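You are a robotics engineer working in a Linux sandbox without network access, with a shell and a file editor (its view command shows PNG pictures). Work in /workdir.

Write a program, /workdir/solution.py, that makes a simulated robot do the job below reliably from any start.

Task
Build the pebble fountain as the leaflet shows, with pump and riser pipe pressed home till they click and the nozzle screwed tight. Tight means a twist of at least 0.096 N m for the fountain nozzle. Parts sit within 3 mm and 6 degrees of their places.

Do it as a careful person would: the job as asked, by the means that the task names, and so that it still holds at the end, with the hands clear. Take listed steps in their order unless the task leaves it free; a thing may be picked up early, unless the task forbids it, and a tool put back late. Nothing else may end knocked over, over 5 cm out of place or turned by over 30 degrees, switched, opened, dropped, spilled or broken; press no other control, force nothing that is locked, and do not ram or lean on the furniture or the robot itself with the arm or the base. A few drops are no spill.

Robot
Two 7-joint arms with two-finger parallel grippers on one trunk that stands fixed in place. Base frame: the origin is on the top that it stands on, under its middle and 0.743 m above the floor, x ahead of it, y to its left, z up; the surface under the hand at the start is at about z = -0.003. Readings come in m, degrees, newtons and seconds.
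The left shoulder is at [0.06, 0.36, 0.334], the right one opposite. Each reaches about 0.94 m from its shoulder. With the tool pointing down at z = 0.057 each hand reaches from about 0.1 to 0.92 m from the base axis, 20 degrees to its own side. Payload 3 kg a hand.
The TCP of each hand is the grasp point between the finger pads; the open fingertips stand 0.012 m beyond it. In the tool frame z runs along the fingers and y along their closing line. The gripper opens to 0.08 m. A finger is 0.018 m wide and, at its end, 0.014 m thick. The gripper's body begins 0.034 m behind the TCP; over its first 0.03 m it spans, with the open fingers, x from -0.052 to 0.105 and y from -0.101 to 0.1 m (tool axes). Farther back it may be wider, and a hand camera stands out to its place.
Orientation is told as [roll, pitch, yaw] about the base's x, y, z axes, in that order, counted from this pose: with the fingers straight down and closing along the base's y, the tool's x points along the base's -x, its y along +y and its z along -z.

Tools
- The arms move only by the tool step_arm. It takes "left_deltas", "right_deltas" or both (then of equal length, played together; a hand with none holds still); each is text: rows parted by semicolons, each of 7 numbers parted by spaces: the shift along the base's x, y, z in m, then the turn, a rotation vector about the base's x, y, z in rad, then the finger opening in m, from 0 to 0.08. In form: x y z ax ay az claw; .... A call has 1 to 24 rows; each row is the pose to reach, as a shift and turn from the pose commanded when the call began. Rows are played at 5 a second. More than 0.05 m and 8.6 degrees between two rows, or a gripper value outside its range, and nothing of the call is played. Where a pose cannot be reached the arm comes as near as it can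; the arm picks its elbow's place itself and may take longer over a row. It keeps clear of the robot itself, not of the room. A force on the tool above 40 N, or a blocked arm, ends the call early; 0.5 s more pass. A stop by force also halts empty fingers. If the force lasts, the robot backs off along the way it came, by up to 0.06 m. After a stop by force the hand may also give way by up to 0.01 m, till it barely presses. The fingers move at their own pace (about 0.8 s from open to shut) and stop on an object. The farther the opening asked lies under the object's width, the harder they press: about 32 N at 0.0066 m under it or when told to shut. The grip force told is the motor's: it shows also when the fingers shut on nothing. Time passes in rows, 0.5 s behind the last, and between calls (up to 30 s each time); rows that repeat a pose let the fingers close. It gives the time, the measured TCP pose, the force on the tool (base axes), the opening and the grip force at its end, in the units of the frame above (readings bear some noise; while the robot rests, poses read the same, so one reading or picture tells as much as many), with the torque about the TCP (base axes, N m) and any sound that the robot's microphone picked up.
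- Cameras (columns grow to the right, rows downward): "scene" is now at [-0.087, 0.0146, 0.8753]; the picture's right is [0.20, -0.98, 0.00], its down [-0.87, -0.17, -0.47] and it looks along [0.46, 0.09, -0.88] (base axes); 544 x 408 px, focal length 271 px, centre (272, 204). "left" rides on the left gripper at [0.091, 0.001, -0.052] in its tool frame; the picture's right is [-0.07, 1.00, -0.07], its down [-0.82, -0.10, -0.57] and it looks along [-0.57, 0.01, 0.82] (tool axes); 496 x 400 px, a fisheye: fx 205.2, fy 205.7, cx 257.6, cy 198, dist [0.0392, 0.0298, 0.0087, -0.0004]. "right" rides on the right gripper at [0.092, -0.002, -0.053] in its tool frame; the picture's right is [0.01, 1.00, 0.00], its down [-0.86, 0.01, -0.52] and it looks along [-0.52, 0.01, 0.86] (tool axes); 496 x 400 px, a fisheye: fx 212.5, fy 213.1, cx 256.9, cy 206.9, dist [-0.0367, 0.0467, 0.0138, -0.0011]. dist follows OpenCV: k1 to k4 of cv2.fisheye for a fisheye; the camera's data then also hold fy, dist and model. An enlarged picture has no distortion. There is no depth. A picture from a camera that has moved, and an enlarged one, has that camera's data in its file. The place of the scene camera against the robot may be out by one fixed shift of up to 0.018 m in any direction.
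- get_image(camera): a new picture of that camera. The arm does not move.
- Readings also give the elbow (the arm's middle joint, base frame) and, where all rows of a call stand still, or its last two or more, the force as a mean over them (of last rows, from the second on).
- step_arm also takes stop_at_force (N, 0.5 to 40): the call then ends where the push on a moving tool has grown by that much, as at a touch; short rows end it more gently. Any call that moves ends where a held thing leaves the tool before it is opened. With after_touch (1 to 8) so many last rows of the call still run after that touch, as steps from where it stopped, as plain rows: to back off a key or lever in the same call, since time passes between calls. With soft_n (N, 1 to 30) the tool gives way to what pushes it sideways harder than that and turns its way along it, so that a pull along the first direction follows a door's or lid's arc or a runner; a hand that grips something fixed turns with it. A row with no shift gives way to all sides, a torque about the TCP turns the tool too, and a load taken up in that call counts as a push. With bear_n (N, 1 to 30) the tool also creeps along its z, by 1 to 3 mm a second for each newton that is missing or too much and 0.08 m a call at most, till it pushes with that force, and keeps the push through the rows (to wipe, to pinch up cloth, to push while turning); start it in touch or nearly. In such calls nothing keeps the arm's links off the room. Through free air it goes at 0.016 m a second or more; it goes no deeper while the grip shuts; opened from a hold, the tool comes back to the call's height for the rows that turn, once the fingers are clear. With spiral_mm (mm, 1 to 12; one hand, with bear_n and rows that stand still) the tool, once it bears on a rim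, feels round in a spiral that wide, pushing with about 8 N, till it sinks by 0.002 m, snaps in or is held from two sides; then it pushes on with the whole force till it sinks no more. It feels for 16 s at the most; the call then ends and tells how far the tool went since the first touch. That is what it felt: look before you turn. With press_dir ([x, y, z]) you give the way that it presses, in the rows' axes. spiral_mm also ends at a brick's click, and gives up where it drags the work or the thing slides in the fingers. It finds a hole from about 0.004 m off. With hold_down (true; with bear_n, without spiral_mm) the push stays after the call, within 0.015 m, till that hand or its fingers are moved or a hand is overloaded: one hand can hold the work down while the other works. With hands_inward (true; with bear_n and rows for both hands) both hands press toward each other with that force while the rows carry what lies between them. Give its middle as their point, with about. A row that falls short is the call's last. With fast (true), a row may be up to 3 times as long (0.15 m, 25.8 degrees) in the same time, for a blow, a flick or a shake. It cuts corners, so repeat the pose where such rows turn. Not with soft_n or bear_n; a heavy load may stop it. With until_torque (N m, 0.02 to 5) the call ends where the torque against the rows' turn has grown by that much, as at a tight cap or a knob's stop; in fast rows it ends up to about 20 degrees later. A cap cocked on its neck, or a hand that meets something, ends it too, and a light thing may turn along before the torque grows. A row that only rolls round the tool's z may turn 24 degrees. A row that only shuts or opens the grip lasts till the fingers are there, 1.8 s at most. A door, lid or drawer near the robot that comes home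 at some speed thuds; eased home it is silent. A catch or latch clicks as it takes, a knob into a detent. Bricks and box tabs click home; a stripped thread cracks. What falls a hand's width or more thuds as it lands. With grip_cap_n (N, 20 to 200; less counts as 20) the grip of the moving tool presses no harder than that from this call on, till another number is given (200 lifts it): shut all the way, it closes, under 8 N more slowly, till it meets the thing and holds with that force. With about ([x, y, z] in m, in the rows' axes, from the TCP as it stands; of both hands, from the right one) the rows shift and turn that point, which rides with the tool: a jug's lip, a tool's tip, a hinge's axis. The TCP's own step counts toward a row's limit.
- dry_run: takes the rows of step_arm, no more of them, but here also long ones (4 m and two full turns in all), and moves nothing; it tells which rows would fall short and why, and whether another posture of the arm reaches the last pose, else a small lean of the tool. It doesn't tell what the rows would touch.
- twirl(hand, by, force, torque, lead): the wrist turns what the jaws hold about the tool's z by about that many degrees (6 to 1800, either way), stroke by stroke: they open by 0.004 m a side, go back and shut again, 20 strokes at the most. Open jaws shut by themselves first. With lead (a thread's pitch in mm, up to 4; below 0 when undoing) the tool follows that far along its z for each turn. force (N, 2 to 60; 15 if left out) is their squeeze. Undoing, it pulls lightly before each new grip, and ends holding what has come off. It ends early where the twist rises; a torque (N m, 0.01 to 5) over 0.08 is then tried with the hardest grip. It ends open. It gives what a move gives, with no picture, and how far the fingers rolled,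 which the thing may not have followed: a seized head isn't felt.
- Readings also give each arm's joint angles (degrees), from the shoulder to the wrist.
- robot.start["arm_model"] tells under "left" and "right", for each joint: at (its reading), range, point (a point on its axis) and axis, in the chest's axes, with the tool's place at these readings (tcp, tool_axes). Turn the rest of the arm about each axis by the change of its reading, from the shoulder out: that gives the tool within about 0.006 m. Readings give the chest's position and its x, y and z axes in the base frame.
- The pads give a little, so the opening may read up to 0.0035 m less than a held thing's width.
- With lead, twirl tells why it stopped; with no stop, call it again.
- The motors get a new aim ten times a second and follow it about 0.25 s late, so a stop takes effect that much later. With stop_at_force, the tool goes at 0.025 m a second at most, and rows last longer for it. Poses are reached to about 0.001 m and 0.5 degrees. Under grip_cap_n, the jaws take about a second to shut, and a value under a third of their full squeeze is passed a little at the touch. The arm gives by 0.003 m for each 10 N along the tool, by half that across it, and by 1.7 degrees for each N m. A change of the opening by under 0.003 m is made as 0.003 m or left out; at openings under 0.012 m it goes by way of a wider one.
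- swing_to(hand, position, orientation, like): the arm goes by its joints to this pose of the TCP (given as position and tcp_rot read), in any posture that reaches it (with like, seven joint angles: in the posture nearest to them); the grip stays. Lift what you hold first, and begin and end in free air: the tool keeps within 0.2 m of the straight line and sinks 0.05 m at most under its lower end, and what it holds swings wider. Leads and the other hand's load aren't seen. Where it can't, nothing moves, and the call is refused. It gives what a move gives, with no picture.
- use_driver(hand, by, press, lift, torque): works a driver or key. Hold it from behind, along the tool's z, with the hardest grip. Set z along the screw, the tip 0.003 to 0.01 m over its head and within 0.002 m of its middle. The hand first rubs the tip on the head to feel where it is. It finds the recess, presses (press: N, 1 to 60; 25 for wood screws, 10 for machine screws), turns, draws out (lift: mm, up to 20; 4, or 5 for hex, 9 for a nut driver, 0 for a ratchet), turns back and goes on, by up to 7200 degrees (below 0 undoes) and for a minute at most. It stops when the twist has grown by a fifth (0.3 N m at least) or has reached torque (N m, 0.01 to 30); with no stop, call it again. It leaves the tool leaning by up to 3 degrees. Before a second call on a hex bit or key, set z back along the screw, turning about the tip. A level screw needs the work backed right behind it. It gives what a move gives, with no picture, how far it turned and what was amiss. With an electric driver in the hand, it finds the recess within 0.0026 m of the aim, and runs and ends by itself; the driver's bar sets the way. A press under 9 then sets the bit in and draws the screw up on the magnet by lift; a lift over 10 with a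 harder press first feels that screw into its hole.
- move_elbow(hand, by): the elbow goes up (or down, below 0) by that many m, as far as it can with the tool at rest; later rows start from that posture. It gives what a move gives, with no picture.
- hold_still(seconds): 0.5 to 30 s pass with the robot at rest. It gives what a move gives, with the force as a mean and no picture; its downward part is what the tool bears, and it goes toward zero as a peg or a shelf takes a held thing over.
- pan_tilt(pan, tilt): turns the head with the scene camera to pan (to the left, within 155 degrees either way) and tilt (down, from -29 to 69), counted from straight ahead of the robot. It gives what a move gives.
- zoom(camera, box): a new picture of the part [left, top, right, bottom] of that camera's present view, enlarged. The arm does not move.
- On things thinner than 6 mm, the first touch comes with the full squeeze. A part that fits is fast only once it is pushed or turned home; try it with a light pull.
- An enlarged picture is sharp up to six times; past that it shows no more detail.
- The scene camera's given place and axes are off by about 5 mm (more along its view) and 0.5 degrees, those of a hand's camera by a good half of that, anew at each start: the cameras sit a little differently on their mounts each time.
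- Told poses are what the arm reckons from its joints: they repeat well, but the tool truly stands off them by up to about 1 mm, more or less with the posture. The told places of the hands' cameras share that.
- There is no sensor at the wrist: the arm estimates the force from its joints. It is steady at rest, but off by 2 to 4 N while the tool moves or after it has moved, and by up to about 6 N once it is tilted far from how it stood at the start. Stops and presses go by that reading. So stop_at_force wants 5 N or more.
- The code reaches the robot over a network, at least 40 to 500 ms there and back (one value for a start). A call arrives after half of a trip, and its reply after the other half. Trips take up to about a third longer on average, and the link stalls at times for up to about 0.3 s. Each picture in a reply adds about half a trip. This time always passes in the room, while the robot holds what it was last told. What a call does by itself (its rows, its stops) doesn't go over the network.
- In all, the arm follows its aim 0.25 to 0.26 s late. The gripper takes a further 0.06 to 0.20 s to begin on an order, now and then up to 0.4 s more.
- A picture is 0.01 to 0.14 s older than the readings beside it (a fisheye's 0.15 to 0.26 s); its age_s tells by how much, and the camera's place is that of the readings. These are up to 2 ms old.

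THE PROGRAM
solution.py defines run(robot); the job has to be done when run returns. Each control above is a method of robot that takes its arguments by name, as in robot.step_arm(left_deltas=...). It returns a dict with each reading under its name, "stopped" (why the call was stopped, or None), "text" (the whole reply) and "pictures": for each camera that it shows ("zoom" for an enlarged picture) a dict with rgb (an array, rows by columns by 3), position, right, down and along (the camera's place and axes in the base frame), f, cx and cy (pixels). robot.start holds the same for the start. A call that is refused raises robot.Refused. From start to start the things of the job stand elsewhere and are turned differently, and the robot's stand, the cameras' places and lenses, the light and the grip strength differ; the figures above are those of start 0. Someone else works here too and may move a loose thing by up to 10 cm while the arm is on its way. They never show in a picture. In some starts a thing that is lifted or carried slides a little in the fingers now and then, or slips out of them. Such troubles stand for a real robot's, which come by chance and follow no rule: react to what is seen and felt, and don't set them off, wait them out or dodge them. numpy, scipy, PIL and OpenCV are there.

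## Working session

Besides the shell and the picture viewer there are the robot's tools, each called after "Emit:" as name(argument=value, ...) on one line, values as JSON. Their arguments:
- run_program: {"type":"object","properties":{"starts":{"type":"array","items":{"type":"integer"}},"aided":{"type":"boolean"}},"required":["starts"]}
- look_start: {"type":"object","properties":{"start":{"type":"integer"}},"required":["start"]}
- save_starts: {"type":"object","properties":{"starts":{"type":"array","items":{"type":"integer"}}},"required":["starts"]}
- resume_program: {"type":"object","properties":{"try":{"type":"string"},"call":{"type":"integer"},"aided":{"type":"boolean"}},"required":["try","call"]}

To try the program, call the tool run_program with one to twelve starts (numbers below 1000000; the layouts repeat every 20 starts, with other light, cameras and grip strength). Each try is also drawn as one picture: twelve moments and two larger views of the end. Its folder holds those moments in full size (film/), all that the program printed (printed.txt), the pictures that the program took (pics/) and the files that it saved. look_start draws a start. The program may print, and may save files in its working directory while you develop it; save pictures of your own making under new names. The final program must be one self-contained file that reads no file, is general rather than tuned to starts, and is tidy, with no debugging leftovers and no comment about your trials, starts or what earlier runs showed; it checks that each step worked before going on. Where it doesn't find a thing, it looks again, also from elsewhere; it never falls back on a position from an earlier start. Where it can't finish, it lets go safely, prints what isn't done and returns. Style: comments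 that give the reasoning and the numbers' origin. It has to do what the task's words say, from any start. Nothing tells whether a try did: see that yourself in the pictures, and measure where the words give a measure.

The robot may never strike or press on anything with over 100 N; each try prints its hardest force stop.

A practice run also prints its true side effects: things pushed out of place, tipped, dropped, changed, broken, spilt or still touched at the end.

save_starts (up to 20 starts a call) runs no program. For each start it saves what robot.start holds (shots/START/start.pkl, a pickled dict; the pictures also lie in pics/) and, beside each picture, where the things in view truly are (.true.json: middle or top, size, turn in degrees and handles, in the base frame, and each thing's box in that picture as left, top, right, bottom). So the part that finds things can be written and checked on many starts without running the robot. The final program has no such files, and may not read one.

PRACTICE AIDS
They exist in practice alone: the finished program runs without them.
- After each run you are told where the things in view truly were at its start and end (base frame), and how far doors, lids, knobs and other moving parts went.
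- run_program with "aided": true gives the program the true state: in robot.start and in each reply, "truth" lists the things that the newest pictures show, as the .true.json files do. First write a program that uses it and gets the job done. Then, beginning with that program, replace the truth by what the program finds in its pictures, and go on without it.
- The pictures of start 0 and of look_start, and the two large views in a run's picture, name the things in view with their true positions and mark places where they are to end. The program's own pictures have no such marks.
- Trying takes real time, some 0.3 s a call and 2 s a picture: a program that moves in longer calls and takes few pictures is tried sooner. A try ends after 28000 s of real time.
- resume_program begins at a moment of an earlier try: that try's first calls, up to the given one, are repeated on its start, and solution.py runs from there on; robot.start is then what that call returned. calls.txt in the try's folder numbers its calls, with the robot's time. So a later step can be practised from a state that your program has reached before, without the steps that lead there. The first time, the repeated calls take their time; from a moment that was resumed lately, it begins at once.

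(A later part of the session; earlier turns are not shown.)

```bash
cd /workdir && sed -n 1,345p src/80_job.py
```

```text
# ---------------------------------------------------------------- the job

TRIES = 8  # for each step
# A picture that shows nothing of what is sought can make the numerics fail; that, too, calls for a new look.
SETBACKS = (Trouble, ValueError, IndexError, ArithmeticError, cv2.error)
TIGHT = (0.125, 0.125, 0.125, 0.125, 0.11, 0.1)  # N m, call by call; 0.096 is asked, and the pads slip at about 0.19
# Where to try next (mm in the tool's level axes) when a part meets the rim of its seat. The camera
# looks along x, so that is where it judges worst.
PECKS = ((0, 0), (0, 0), (1.2, 0), (-1.2, 0), (0, 1.2), (0, -1.2), (2.4, 0), (-2.4, 0))


def surround(thing, margin):
    """Points round a thing, for an enlarged picture of it."""
    return (skin(thing.boxes(), 0.03)[:, None] + rectangle(margin, margin, 0)).reshape(-1, 3)


def easiest(stations, purpose):
    station = min(filter(None, stations), key=lambda station: station.strain, default=None)
    if not station:
        raise Trouble(f"there is no way to {purpose}")
    return station


def best_views(views, count):
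    """Of some pairs of a merit and a camera's shift, the shifts that show most and lie well apart."""
    def merit(some):
        apart = min(np.linalg.norm(a[1] - b[1]) for a, b in combinations(some, 2))
        return sum(map(first, some)) + min(0.6 * (count - 1), 10 * apart)
    return [shift for _, shift in max(combinations(views, count), key=merit, default=[(0, 0 * UP)])]


def nearest_turn(seat, yaw):
    """The seat's pose, turned as near to `yaw` as the part's symmetry allows."""
    period = seat.kind.period
    return upright(seat.place, yaw + (wrap(yaw_of(seat.T) - yaw, period) if period else 0))


class Job:
    def __init__(self, robot):
        self.world = World()
        self.rig = Rig(robot, self.world)
        self.arms = self.rig.arms
        self.calibrated = False
        self.refused = set()  # the kinds that were pushed without a click

    def planner(self, leave_out=None):
        # Until the cameras are calibrated, the map may be out by 0.03 m.
        return Planner(self.world, self.arms, leave_out, doubtful=0.01 if self.calibrated else 0.04)

    # ---- getting to know the table

    def park_arms(self):
        if self.world.basin:
            planner = self.planner()
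            for arm in self.arms:
                arm.park(planner)
            return
        # Before anything is known, they go straight up and back, over all that a table holds.
        for arm in self.arms:
            x, y, z = arm.tool[:3, 3]
            arm.glide(pose([min(x, 0.5), y, max(z, 0.42)], arm.tool[:3, :3]), step=0.04)
        for arm in self.arms:
            arm.swing(arm.q, PARKED)

    def scene_pictures(self, spots=()):
        """The head's view of the table, then enlarged pictures of some spots on it."""
        self.park_arms()
        self.rig.do("pan_tilt", pan=0, tilt=66)
        whole = self.rig.picture("scene")
        tiles = [self.rig.picture("scene", whole.frame(rectangle(0.26, 0.24, 0) + [x, y, 0])) for x, y in spots]
        return self.world.mark_ground("scene", [whole] + tiles, anew=True)

    def look_at(self, arm, planner, point, distance, lean, yaws=YAWS[::2]):
        """Point a hand's camera at something from about that far; tells whether it could."""
        back = pose(-apply(SIGHT @ arm.lens.bracket, distance * UP))
        stations = [planner.station(arm, pose(point, tool_axes(yaw, lean)) @ back, 0) for yaw in yaws]
        for station in sorted(filter(None, stations), key=lambda station: station.strain + 30 * station.rise)[:3]:
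            try:
                arm.visit(planner, station)
                return True
            except Trouble:
                continue
        return False

    def arms_over(self, planner, point, distance):
        """Bring each hand's camera in turn straight above a point, the nearer one first."""
        for arm in sorted(self.arms, key=lambda arm: np.linalg.norm(arm.tool[:3, 3] - point)):
            if self.look_at(arm, planner, point, distance, 35):
                yield arm

    def sight_fingertips(self, arm):
        """The fingertips tell how the camera is shifted on its mount, and how it is rolled."""
        pictures = [arm.picture(apply(arm.tool, slab(0.014, 0.012, -0.008, 0.018, y=y))) for y in (-0.043, 0.043)]
        found, steps = [], np.linspace(-0.009, 0.009, 7)
        for shift in sorted(product(steps, steps, steps[1::2]), key=np.linalg.norm):
            for picture in pictures:
                picture.screens = []
                picture.remount(pose(shift))
            fit = Fit(fingertips(arm.width), pictures, arm.tool, 1, doubt(mount=(3, 0, 0.4)), 2)
            found.append((fit.closeness, pictures[0].mount))
            if fit.closeness > 0.68:  # laid on the wrong edges, it reaches about 0.45
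                break
        self.world.mounts[arm.hand] = max(found, key=first)[1]

    def calibrate(self, arm):
        """Views of the basin from all round give the camera's true aim, the table's height and the kit's size."""
        world, planner, fits = self.world, self.planner(), []
        if not self.look_at(arm, planner, world.basin.place, 0.3, 35):
            raise Trouble(f"the {arm.hand} hand cannot look at the basin")
        self.sight_fingertips(arm)
        basin = world.spot_basin(world.mark_ground(arm.hand, [arm.picture()]), BASIN_SCALES)
        for view in range(4):
            yaws = 120 * view + np.arange(-30, 31, 15)
            if view == 0 or any(self.look_at(arm, planner, basin.place, *how, yaws) for how in ((0.22, 0), (0.27, 15))):
                pictures = [arm.picture(surround(basin, 0.015)), arm.picture(basin.place + circle(0.07, 0.015))]
                rough = Fit(BASIN.shape, pictures[:1], basin.T, basin.scale, doubt(10, 10, yaw=3), 8)
                fits.append(Fit(BASIN.shape + BAYS, pictures, rough.T, basin.scale, doubt(5, 5, 2, 2), 2))
                record(fits[-1], 'calibrate')  #DEV
        return world.reconcile(arm.hand, fits)

    def measure_basin(self):
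        world, overview = self.world, self.scene_pictures()
        world.basin = world.spot_basin(overview, BASIN_SCALES)
        world.map_clutter(overview)
        a, b = (self.calibrate(arm) for arm in self.arms)
        if not np.allclose(a.T, b.T, atol=[0.02] * 3 + [0.006]):
            raise Trouble("the two hands do not find the basin in the same place")
        world.basin = Thing(BASIN, upright((a.T + b.T)[:3, 3] / 2, yaw_of(a.T + b.T)), (a.scale + b.scale) / 2)

    def survey(self):
        """Look over the whole table, with the head and with each hand from two places that vary."""
        world = self.world
        if not self.calibrated:
            self.measure_basin()
        pictures = self.scene_pictures(product((0.17, 0.62), (-0.6, -0.2, 0.2, 0.6)))
        if not self.calibrated:
            world.line_up_scene(pictures)
            self.calibrated = True
        planner = self.planner()
        spots = [(0.45, -0.2), (0.3, -0.58), (0.45, 0.2), (0.3, 0.58)] + 2 * world.hemmed_in
        if world.lost:  # it may lie behind the basin or the stack, or have rolled toward the robot
            spots += [world.basin.place + [0.15, 0, 0]] + [place - [0.1, 0, 0] for place in world.lost.values()]
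        for spot in sorted(spots, key=lambda spot: spot[1]):
            arm = self.arms[int(spot[1] < 0)]
            below = np.r_[spot[:2] + self.rig.random.uniform(-0.05, 0.05, 2), 0]
            if self.look_at(arm, planner, below, 0.5, 35):
                views = [arm.picture(), arm.picture(below + circle(0.25, 0))]
                pictures += world.mark_ground(arm.hand, views, anew=True)
        world.take_stock(pictures)
        for kind in world.lost:
            self.seek(kind, pictures)
            world.map_clutter([picture for picture in pictures if picture.whole])

    def seek(self, kind, pictures):
        """Follow the leads to a fallen part, until a close look bears one out."""
        world = self.world
        for picture in pictures:
            picture.screens = picture.robot + world.fountain()
        for lead in world.leads(kind, pictures):
            print('  in lead %.2f %.2f' % (getattr(lead, 'score', 0), lead.quality), 1000 * lead.middle, file=LOG)  #DEV
            if self.size_up(lead):
                world.loose = [lead] + [thing for thing in world.loose if not (
                    thing.kind is kind and thing.fallen or thing.clashes(lead) and (thing.kind is kind or thing.quality < SURE))]
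                return

    def close_view(self, arm, part, margin):
        picture = self.world.mark_ground(arm.hand, [arm.picture(), arm.picture(surround(part, margin))])[1]
        picture.screens += self.world.fountain()
        return picture

    def close_views(self, part):
        """Three pictures of a part from above. The hand only shifts between them, so they share the arm's error."""
        planner, fountain, pictures = self.planner(), self.world.fountain(), []
        for arm in self.arms_over(planner, part.middle, 0.3):
            arm.jaws(WIDEST)
            centre, views = arm.tool, []
            for offset in np.r_[circle(0, 0, 1), circle(0.05, 0, 8), circle(0.1, 0, 12)]:
                view = arm.view_from(shifted(centre, offset))
                view.screens += fountain
                if planner.can_sidestep(arm, centre, offset):
                    views.append((view.shows(surround(part, 0.01)).mean() - np.linalg.norm(offset), offset))
            for offset in best_views(views, 3) * (len(views) > 4):
                arm.move(shifted(centre, offset))
                pictures.append(self.close_view(arm, part, 0.035))
                arm.glide(centre)
            if pictures:
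                break
        return pictures

    def size_up(self, part):
        """See how a fallen part lies; tells whether it is there."""
        if part.kind is PIPE and not part.tumbled:  # that shows badly from above
            return part.quality > LEAST_QUALITY
        pictures = self.close_views(part)
        seen = pictures and self.world.close_up(part, pictures)
        if seen: sized(self, part, seen, pictures)  #DEV
        if not seen or seen.quality < 0.5:
            return False
        part.T, part.quality = seen.T, CLOSE_UP
        return True

    def check_neighbours(self, arm):
        """Bare mat where a thing near the hand should be means that the map is out of date."""
        picture = self.world.mark_ground(arm.hand, [arm.picture()])[0]
        for thing in self.world.loose + [self.world.basin]:
            if thing.quality > SURE and np.linalg.norm(thing.place - arm.tool[:3, 3]) < 0.3:
                if np.mean(picture.marked(thing.core(), picture.bare) & picture.shows(thing.core())) > 0.6:
                    self.world.mistaken.append(thing)
                    raise Trouble(f"the {thing.kind.name} is no longer where it was")

    # ---- taking a part

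    def plan(self, seat, parts):
        """The best next move toward filling a seat with one of these parts."""
        planners, moves = [self.planner(leave_out=part) for part in parts], []
        for way in (Planner.fitting, Planner.staging, Planner.dragging):
            if not any(move.cost < 2 * EASY for move in moves):
                moves += filter(None, (way(planner, part, seat) for planner, part in zip(planners, parts)))
        return min(moves, key=lambda move: move.cost + 10 * (move.part.quality < SURE), default=None)

    def make_room(self, seat, parts):
        """No move serves. First look again, from more sides; then put a part that lies in the way aside."""
        world = self.world
        places, world.hemmed_in = world.hemmed_in, []
        for place in places:
            for other in sorted(world.loose, key=lambda thing: np.linalg.norm(thing.place - place))[1:4]:
                its_seat = world.seated(next(step for step in STEPS[world.done:] if step[0] is other.kind))
                if self.plan(its_seat, [other]):
                    self.lay_down(self.fetch(its_seat, [other]))
                    return
        world.mistaken, world.hemmed_in = [], [part.place for part in parts[:1]]
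        world.lost.setdefault(seat.kind, world.basin.place)
        for part in parts:
            part.fallen = True
        raise Trouble(f"no {seat.kind.name} " + ("can be reached" if parts else "is to be seen"))

    def examine(self, arm, part):
        """Settle from close by that the part is what it seemed, and just how it lies."""
        world, fits = self.world, {}
        picture = self.close_view(arm, part, 0.015)
        if part.tumbled:  # one view can only tell that it is still there
            there = (outline_contrast(part, *copper_view(picture, part, 3)) > 0.2 if part.kind is PIPE
                     else Fit(part.kind.shape, [picture], part.T, part.scale, doubt(3, 1, 2, 2)).support > 0.3)
            record(Fit(part.kind.shape, [picture], part.T, part.scale, doubt(3, 1, 2, 2)), 'still')  #DEV
            if not there:
                raise Trouble(f"the {part.kind.name} is no longer where it was")
            return
        for kind in [part.kind] + LOOK_ALIKES.get(part.kind, []):
            turned = bool(kind.period)
            guess = match_near(kind.shape, part, picture, 12, 8 * turned)
            fits[best_fit(kind, [picture], [guess], part.scale, doubt(3, 0.5, yaw=3 * turned), 2)] = kind
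        fit = closest(fits)
        record(fit, 'examine')  #DEV
        if fit.support < 0.4 or fits[fit] is not part.kind:
            world.mistaken.append(part)
            raise Trouble(f"the {part.kind.name} is not where it seemed to be")
        part.T, part.quality = pose([*fit.T[:2, 3], part.place[2]], fit.T[:3, :3]), CLOSE_UP
        world.learn_tints(part, [picture])

    def take(self, arm, part, grip):
        """Come down on a part, shut the fingers, see how it lies between them, and lift it."""
        kind = part.kind
        arm.opening = opening_for(part, grip)
        arm.move(shifted(grip, arm.above(grip) * UP))
        arm.move(shifted(grip, (part.top - tips_height(grip) + 0.012) * UP))
        # A fallen part may lie propped up, so that the fingers land early. That will do if they are beside it.
        early = not arm.glide(grip, 0.003, stop_at_force=TOUCH) and arm.above(grip) > 0.003
        if early:
            if not part.fallen or tips_height(arm.tool) > part.top - 0.005:
                arm.failures.append(grip)
                raise Trouble(f"the fingers met something beside the {kind.name}")
            arm.rise(0.003)
        arm.jaws(0, LEAST_SQUEEZE if kind in SOFT else FULL_SQUEEZE)
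        narrowest = np.ptp(kind.solids[kind in (PIPE, DECK)], axis=0)[:2 + part.tumbled].min() * part.scale / 1000
        if not 0.9 * narrowest - 0.003 < arm.width < width_across(part, grip) + 0.002:
            arm.jaws(opening_for(part, grip))
            self.world.mistaken.append(part)
            raise Trouble(f"the fingers did not close on the {kind.name}")
        picture = arm.picture(surround(part, 0.006))
        if part.tumbled:
            guesses = [squared(part, arm.tool).T] + [part.T] * (kind is not PIPE)
            sigma = doubt(1.5, 0.8, yaw=1) if kind is PIPE else doubt(2, 1, 3, 3)
        else:
            guesses = [part.T, match_near(kind.shape, part, picture, 3)]
            guesses += [shifted(part.T, arm.above(grip) * UP)] * bool(early)
            sigma = doubt(2, 0.8 + early, (kind is PIPE) + 2 * early, 2 * bool(kind.period), size=0.4)
        fit = closest(Fit(kind.shape, [picture], T, part.scale, sigma, 2) for T in guesses)
        record(fit, 'take')  #DEV
        arm.held = Thing(kind, inverse(arm.tool) @ fit.T, fit.scale, fallen=part.fallen)
        self.world.loose.remove(part)
        self.lift_off(arm)

    def lift_off(self, arm):
        """Lift the held part. If it reaches under an arm's stand, draw it out first, and lift it past that."""
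        points = skin(arm.part(arm.tool).boxes()[:1], 0.008)
        if berth(points) > 0:
            arm.rise(0.04)
            return
        up = np.clip(STAND_OVERHANG - 0.004 - points[:, 2].max(), 0.002, 0.025)
        heights = self.planner().heights
        ways = [by for radius in (0.01, 0.02, 0.03, 0.045, 0.06) for by in circle(radius, 0, 16)]
        out = min(ways, key=lambda by: np.mean(look_up(heights, FINE, points + by) > points[:, 2] + up)
                  + 0.1 * np.linalg.norm(by) - 10 * min(0, berth(points + by)))
        arm.rise(up)
        arm.glide(shifted(arm.tool, out), 0.005, stop_at_force=TOUCH)
        arm.glide(shifted(arm.tool, 0.14 * UP), 0.015)

    def drag(self, arm, part, tool, by):
        """Rest the shut fingers on a part and slide it along; they grip it better than the mat does."""
        arm.jaws(0)
        self.feel_down(arm, tool, 0.006, -0.004)
        arm.glide(shifted(arm.tool, -BEARING * UP))
        arm.glide(shifted(arm.tool, by - BEARING * UP), 0.004, stop_at_force=2.5 * TOUCH)
        arm.rise(0.04)
        arm.failures.append(tool)  # should the part have stayed behind, the next try goes another way
        part.T, part.quality = shifted(part.T, by), JUST_MOVED

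    def check_hold(self, arm):
        """See how the part lies in the fingers now: it may have slid down, and a long one may have swung."""
        part, kind = arm.part(arm.tool), arm.held.kind
        picture, turned, long = arm.picture(surround(part, 0.01)), bool(kind.period), kind is PIPE or kind.radius > 30
        fit = Fit(kind.shape, [picture], part.T, part.scale, doubt(1, 0.3, kind is PIPE, turned), 1)
        sigma, slides = doubt(2, 2, 2 * long, 2 * turned), np.arange(0, part.top - tips_height(arm.tool), 0.004)[:9]
        slid = fit
        for angle in (0, -7, 7)[:1 + 2 * long]:
            if angle == 0 or slid.support < 0.45:  # one view hardly tells a swing, so that is the last guess
                swung = arm.tool @ pose(rotation=turn([0, 1, 0], angle)) @ arm.held.T
                slid = closest([slid] + [Fit(kind.shape, [picture], shifted(swung, -down * UP), part.scale, sigma, 2)
                                         for down in slides])
        if slid.closeness > fit.closeness + 0.08:  # its further freedoms alone gain up to that
            fit = slid
        print(f"  hold {kind.name}: sup {fit.support:.2f} clo {fit.closeness:.2f} slid {fit is slid} {slid.closeness:.2f} by {1000 * (fit.T - part.T)[:3, 3]} {np.degrees(rotvec(fit.T[:3, :3] @ part.T[:3, :3].T))}", file=LOG); record(fit, 'hold')  #DEV
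        if fit.support < 0.25:
            raise Trouble(f"the {kind.name} has shifted in the fingers")
        arm.held.T = inverse(arm.tool) @ fit.T

    def feel_down(self, arm, home, depth, end):
        """Go down to `end` above a pose, most slowly from `depth` on; returns how far above it the hand got.

        The joints stick a little, so it goes in legs, each of which takes out the last one's error."""
        arm.move(shifted(home, arm.above(home) * UP))
        for height, step in ((depth + 0.01, 0.005), (depth + 0.003, 0.004), (max(end, depth - 0.014), CREEP),
                             (end + 0.004, 0.004), (end, CREEP)):
```

```bash
cd /workdir && sed -n 346,680p src/80_job.py
```

```text
            if height < arm.above(home) - 0.0007:
                if not arm.glide(shifted(home, height * UP), step, stop_at_force=TOUCH):
                    break
        return arm.above(home)

    def let_go(self, arm):
        part = arm.part(arm.tool)
        arm.held = None
        arm.jaws(min(WIDEST, max(arm.width + 2 * PLAY, 0.028)))
        return part

    def lay_down(self, arm, wanted=()):
        """Set the held part on the table: in one of the wanted poses, or else wherever there is room."""
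        planner, opening, load = self.planner(), arm.width + 2 * PLAY, arm.load

        def stations(goals):
            found = (planner.delivery(arm, T @ inverse(arm.held.T), opening, load, MOST_FALL + 0.004) for T in goals)
            return list(islice(filter(None, found), 12))

        anywhere = (laid.T for rest in rests(arm.held, opening) for laid in planner.laid_out(rest, YAWS[::2]))
        station = easiest(stations(wanted) or stations(anywhere), f"put the {arm.held.kind.name} down")
        arm.visit(planner, station)
        arm.move(shifted(station.tool, 0.045 * UP))
        self.feel_down(arm, station.tool, 0.006, -0.002)
        rest = arm.held.resting(arm.part(station.tool).T[:3, :3])
        part = rest.at(shifted(rest.T, [*self.let_go(arm).middle[:2], self.world.table]))
        part.quality = JUST_MOVED
        self.world.loose.append(part)
        closing = arm.tool[:3, 1]  # the fingers leave along their own faces, since the part may lean on one
        arm.move(shifted(arm.tool, 0.05 * unit(UP - closing[2] * closing)), step=0.01)

    # ---- fitting it

    def landmark(self, seat):
        """The thing that a part goes onto, its edges that show where, and the mouth of the seat."""
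        world = self.world
        under = [thing for thing in world.built() if np.linalg.norm((thing.place - seat.place)[:2]) < 0.01]
        if under:
            thing = max(under, key=lambda thing: thing.top)
            return thing, PIPE_TIP if thing.kind is PIPE else thing.kind.shape, thing.top
        if seat.kind is CUP:
            return seat, CUP_RING, seat.place[2] + SHALLOW[CUP][0]
        return world.basin, BAYS, seat.place[2] + 0.008

    def measure_seat(self, arm, planner, seat):
        """Where the seat is for this hand: seen past the held part from two sides, in the posture that will fit it."""
        basin, (thing, shape, mouth) = self.world.basin, self.landmark(seat)
        others = [other for other in self.world.built() if other.top > mouth + 0.001]
        walls = self.world.walls()
        above = shifted(nearest_turn(seat, yaw_of(arm.part(arm.tool).T)) @ inverse(arm.held.T),
                        (planner.limits(seat)["clearance"] + 0.015) * UP)
        spot = np.r_[seat.place[:2], mouth]
        views = []
        # The deck fits the basin to half a degree, so it is moved aside till the basin's rim shows as well.
        radii = (0.12, 0.14) if seat.kind is DECK else (0.03, 0.045, 0.06, 0.08, 0.1)
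        for offset in np.concatenate([circle(radius, 0, 12) for radius in radii]):
            tool = shifted(above, offset)
            view = arm.view_from(tool)
            view.screens += walls + [B for other in others + [arm.part(tool)] for B in other.boxes()]
            shown = view.shows(spot + circle(0.012 if thing.kind is PIPE else 0.028, 0, 24)).mean()
            if planner.can_sidestep(arm, above, offset):
                views.append((shown - 3 * np.linalg.norm(offset), offset))
        offsets, pictures, wide = best_views(views, 2), [], []
        arm.move(above)
        for offset in offsets:
            arm.move(shifted(above, offset))
            radius = {PIPE: 0.02, BASIN: 0.06}.get(thing.kind, 0.04)
            pictures.append(arm.picture(spot + circle(radius, 0), others + [arm.part(arm.tool)]))
            pictures[-1].screens += walls
            if seat.kind is DECK or offset is offsets[-1]:
                wide.append(arm.picture(surround(basin, 0.01), self.world.built() + [arm.part(arm.tool)]))
        whole = Fit(BASIN.shape, wide, basin.T, basin.scale, doubt(2, 1, yaw=1), 2)
        record(whole, 'whole')  #DEV
        guesses = [thing.T] + [match_near(shape, thing, picture, 6) for picture in pictures]
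        sigma = doubt(across=3, height=1, yaw=2 * (thing.kind is BASIN))
        fit = closest(Fit(shape, pictures, T, thing.scale, sigma, 1.5) for T in guesses)
        record(fit, 'seat')  #DEV
        if fit.support < 0.3 or whole.seen > 0.3 and whole.support < 0.4:
            raise Trouble(f"the seat of the {seat.kind.name} is not where it was")
        correction = fit.T @ inverse(thing.T)
        turned = whole.moved[5] * (seat.kind is DECK)
        return seat.at(correction @ seat.T @ upright([0, 0, 0], turned)), apply(correction, spot)[2]

    def insert(self, arm, seat):
        """Bring the held part down into its seat, or onto the pipe as far as the hand can follow."""
        kind, planner, opening = seat.kind, self.planner(), arm.width + 2 * PLAY
        limits = planner.limits(seat)
        limits["most_drop"] += 0.004
        arm.visit(planner, easiest((planner.delivery(arm, T @ inverse(arm.held.T), opening, arm.load, **limits)
                                    for T in equivalents(seat)), f"fit the {kind.name} as it is held"))
        for peck in PECKS:
            self.check_hold(arm)
            found, mouth = self.measure_seat(arm, planner, seat)
            yaw = yaw_of(arm.part(arm.tool).T)
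            home = nearest_turn(found, yaw) @ inverse(arm.held.T)
            home = shifted(home, turn(UP, yaw_of(home)) @ [*peck, 0] / 1000)
            depth, short = mouth - found.place[2], 0.0
            if kind in SHALLOW:
                # It enters by less than the cameras can tell, so it first feels the mouth's height beside the seat.
                sink, aside = SHALLOW[kind]
                felt = self.feel_down(arm, shifted(home, aside * home[:3, 1]), depth, depth - 0.005)
                depth = np.clip(felt, depth - 0.003, depth + 0.003)
                short = depth - sink
                arm.rise(0.012)
            elif kind.drop:
                short = planner.lift_needed(nearest_turn(seat, yaw) @ inverse(arm.held.T), opening)
            left = self.feel_down(arm, home, depth, short - 0.0015 * (not kind.drop))
            print(f"  in {kind.name}: left {1000 * left:.1f} short {1000 * short:.1f} depth {1000 * depth:.1f} off {1000 * (found.place - seat.place)} {wrap(yaw_of(found.T) - yaw_of(seat.T)):.2f} err {1000 * (arm.tool - home)[:2, 3]} {np.degrees(rotvec(arm.tool[:3, :3] @ home[:3, :3].T))}", file=LOG)  #DEV
            if left < short + min(0.004, 0.55 * (depth - short)):
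                return
            arm.rise(max(0, limits["clearance"] - left) + 0.02)
        raise Trouble(f"the {kind.name} does not go into its seat")

    def press_home(self, arm, seat, clicks_before):
        """Push until it clicks, which takes up to 25 N.

        That is about all the pads can hold. So on a part that has refused before, they end by bearing on its shoulder.
        """
        for k, force in enumerate((18, 30, 33) + (33, 33) * (seat.kind in self.refused)):
            if self.rig.clicks > clicks_before:
                break
            if k == 3:
                self.let_go(arm)
                arm.rise(seat.solids()[-1][:, 2].min() + 0.004 - tips_height(arm.tool))
                arm.jaws(0)
                arm.held = seat.at(inverse(arm.tool) @ seat.T)
            arm.push(force)
        if self.rig.clicks == clicks_before:
            self.refused.add(seat.kind)
            raise Trouble(f"the {seat.kind.name} did not click")

    def fetch(self, seat, parts):
        """Get one of the parts into a hand that can fit it; returns that arm."""
        for _ in range(12):
            if parts and parts[0].fallen and parts[0].quality == JUST_MOVED and not self.size_up(parts[0]):
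                raise Trouble(f"the {seat.kind.name} did not stay where it was put")
            move = self.plan(seat, parts)
            if not move:
                self.make_room(seat, parts)
                continue
            arm, part, planner, grip = move.take.arm, move.part, self.planner(leave_out=move.part), move.take.tool
            parts, expected = [part], copy(part)
            if part.quality < CLOSE_UP or not np.allclose(arm.tool[:2], grip[:2], atol=[0.15] * 3 + [0.025]):
                arm.opening = WIDEST
                arm.visit(self.planner(), move.take)
                self.check_neighbours(arm)
                arm.move(shifted(grip, max(HOVER, planner.lift_needed(grip, WIDEST) + 0.02) * UP))
                self.examine(arm, part)
            # A plan holds if it was made after a close look, which this one bears out.
            if expected.quality == CLOSE_UP and np.allclose(part.T, expected.T, atol=[0.05] * 3 + [0.005]):
                grip = part.T @ inverse(expected.T) @ grip
                if move.dragged:
                    self.drag(arm, part, grip, move.goal.place - expected.place)
                    continue
                self.take(arm, part, grip)
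                if move.goal is seat:
                    return arm
                self.lay_down(arm, equivalents(move.goal) if move.goal else ())
                parts = self.world.loose[-1:]
        raise Trouble(f"no hand gets a good hold of the {seat.kind.name}")

    def fill(self, seat):
        """Put in the part of one step."""
        parts = [part for part in self.world.loose if part.kind is seat.kind]
        # One that has fallen comes first: it may lie in the way of the build.
        arm = self.fetch(seat, [part for part in parts if part.fallen and part.quality == CLOSE_UP] or parts)
        clicks = self.rig.clicks
        self.insert(arm, seat)
        if seat.kind in (PUMP, PIPE):
            self.press_home(arm, seat, clicks)
        elif seat.kind is FILTER:
            arm.push(20)  # it rubs in its frame, so it would stay at the height where the fingers leave it
            if arm.part(arm.tool).place[2] > seat.place[2] + 0.003:
                raise Trouble("the filter does not go down in its frame")
        if self.let_go(arm).fallen or len(parts) == 1:
            self.world.lost.pop(seat.kind, None)
        self.world.done += 1
        arm.rise(0.05)

    # ---- finishing a step

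    def tighten(self, seat):
        """Screw the nozzle down from above until the twist is reached."""
        planner, pipe = self.planner(), self.world.fitted(PIPE)
        nozzle = seat.at(upright([*seat.place[:2], pipe.top - SHALLOW[NOZZLE][0]]))
        station = easiest((planner.station(arm, grip_on(nozzle, yaw, 0), 0.03) for arm in self.arms for yaw in YAWS),
                          "turn the nozzle")
        arm = station.arm
        arm.opening = opening_for(nozzle, station.tool)
        arm.visit(planner, station)
        picture = arm.picture(surround(nozzle, 0.015))
        guesses = [match_near(NOZZLE.shape, thing, picture, 6) for thing in (nozzle, seat)]
        fit = best_fit(NOZZLE, [picture], guesses, nozzle.scale, doubt(3, 1), 2)
        record(fit, 'tighten')  #DEV
        if fit.support < 0.3:
            self.world.take_back()
            raise Trouble("the nozzle did not stay on the pipe")
        grip = shifted(station.tool, fit.T[:3, 3] - nozzle.place)
        self.feel_down(arm, grip, 0.003, 0)
        for torque in TIGHT:
            stopped = self.rig.do("twirl", hand=arm.hand, by=720, force=20, torque=torque, lead=NOZZLE_PITCH)
            if stopped:
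                break
        arm.opening, sunk = arm.width, -arm.above(station.tool)
        arm.rise(0.04)
        if "torque asked" not in str(stopped) or sunk < 0.003:
            raise Trouble(f"the nozzle is not tight: {stopped}")

    def measure_turn(self, seat):
        """How far a part on the pipe is turned from its seat, seen from straight above together with the basin."""
        basin = self.world.basin
        for arm in self.arms_over(self.planner(), seat.place, 0.3):
            picture = arm.picture(surround(basin, 0.01), [self.world.fitted(PIPE)])
            base = Fit(BASIN.shape, [picture], basin.T, basin.scale, doubt(2, 2, yaw=1), 3).T
            seat = seat.at(base @ inverse(basin.T) @ seat.T)
            if seat.kind is not DECK:
                picture = arm.picture(surround(seat, 0.02), [self.world.fitted(PIPE)])
            guesses = [match_near(seat.kind.shape, seat.at(shifted(seat.T, up * UP)), picture, 2, turned)
                       for up, turned in ((0, 0), (0, 40), (0.01, 4))]
            fit = closest(Fit(seat.kind.shape, [picture], T, seat.scale, doubt(2, 3, yaw=3), 2) for T in guesses)
            record(fit, 'lie'); print(f"  in lie {1000 * (fit.T - seat.T)[:3, 3]} {wrap(yaw_of(fit.T) - yaw_of(seat.T), 360):.2f}", file=LOG)  #DEV
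            if fit.support > 0.3:
                return wrap(yaw_of(fit.T) - yaw_of(seat.T))
        raise Trouble(f"the {seat.kind.name} is not to be seen on the pipe")

    def touch(self, seat, askew, end):
        """Rest the shut fingers on one end of a part on the pipe; returns the arm, and how much too high the end is."""
        planner = self.planner()
        length, _, height = seat.kind.solids[0].max(0) * seat.scale / 1000
        spot = apply(seat.T @ upright([0, 0, 0], askew), [0.72 * end * length, 0, height])
        station = easiest(planner.touches(spot, circle(0.005, 0, 6)), f"touch the {seat.kind.name}")
        station.arm.opening = 0
        station.arm.visit(planner, station)
        return station.arm, self.feel_down(station.arm, station.tool, 0.01, -0.005)

    def drag_round(self, arm, centre, angles):
        """Lead the resting fingers round the pipe, through some angles, at half a degree a row."""
        resting = inverse(pose(centre)) @ shifted(arm.tool, -BEARING * UP)
        legs = [np.linspace(a, b, 2 + int(2 * abs(b - a))) for a, b in zip([0] + angles, angles)]
        arm.follow([upright(centre, angle) @ resting for angle in np.concatenate(legs)])

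    def true_up(self, seat):
        """Turn a pebble back if it has swung round on its way down the pipe."""
        for end in (1, -1, 1, -1):
            askew = self.measure_turn(seat)
            if abs(askew) < 3:
                return
            arm, _ = self.touch(seat, askew, end)
            self.drag_round(arm, seat.place, [-askew - np.sign(askew)])  # the arm gives by about a degree's worth
            arm.rise(0.04)
        raise Trouble(f"the {seat.kind.name} does not point the right way")

    def settle(self, deck):
        """The deck mostly lands on the basin's rim, 10 mm too high. Turned to and fro, it drops in."""
        ends_down = 0
        for end in (1, -1) * 4:
            askew = 0 if ends_down else self.measure_turn(deck)
            arm, high = self.touch(deck, askew, end)
            print(f"  in settle {1000 * high:.1f}", file=LOG)  #DEV
            ends_down = ends_down + 1 if high < 0.004 else 0
            if not ends_down:
                self.drag_round(arm, deck.place, [angle - askew for angle in (3, -3, 0)])
            arm.rise(0.04)
            if ends_down == 2:
                return
        raise Trouble("the deck does not sink into the basin")

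    def finish(self, seat):
        if seat.kind is NOZZLE:
            self.tighten(seat)
        elif seat.kind is DECK:
            self.settle(seat)
        elif seat.kind.period == 360:
            self.true_up(seat)

    # ---- all of it

    def free_hands(self):
        for arm in self.arms:
            if arm.held:
                self.world.lost[arm.held.kind], arm.held.fallen = arm.tool[:3, 3], True
                self.lay_down(arm)

    def build(self):
        """Go through the steps. After any trouble, look over the whole table again."""
        world, surveyed, tries = self.world, False, 0
        while world.checked < len(STEPS) and tries < TRIES:
            try:
                if not surveyed:
                    self.free_hands()
                    self.survey()
                    surveyed = True
                seat = world.seated(STEPS[world.checked])
                if world.done == world.checked:
                    self.fill(seat)
                self.finish(seat)
                world.checked, world.hemmed_in, tries = world.done, [], 0
            except SETBACKS as trouble:
                print(trouble)
                print('!!', trouble if isinstance(trouble, Trouble) else 'CRASH ' + traceback.format_exc()[-600:], file=LOG)  #DEV
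                surveyed, tries = False, tries + 1

    def stand_clear(self):
        """Empty the hands and park them. A part for which no room is found is eased down on what lies beneath."""
        for attempt, arm in product(range(3), self.arms):
            try:
                if arm.held and attempt:
                    height = arm.part(arm.tool).place[2] - self.world.table
                    arm.glide(shifted(arm.tool, -height * UP), 0.003, stop_at_force=TOUCH)
                    self.let_go(arm)
                self.free_hands()
                arm.park(self.planner())
            except SETBACKS as trouble:
                print(trouble)


def run(robot):
    job = Job(robot)
    job.build()
    if job.world.basin:
        job.stand_clear()
    undone = [step[0].name for step in STEPS[job.world.checked:]]
    print("Not done: " + ", ".join(undone) if undone else "The fountain is built.")
```

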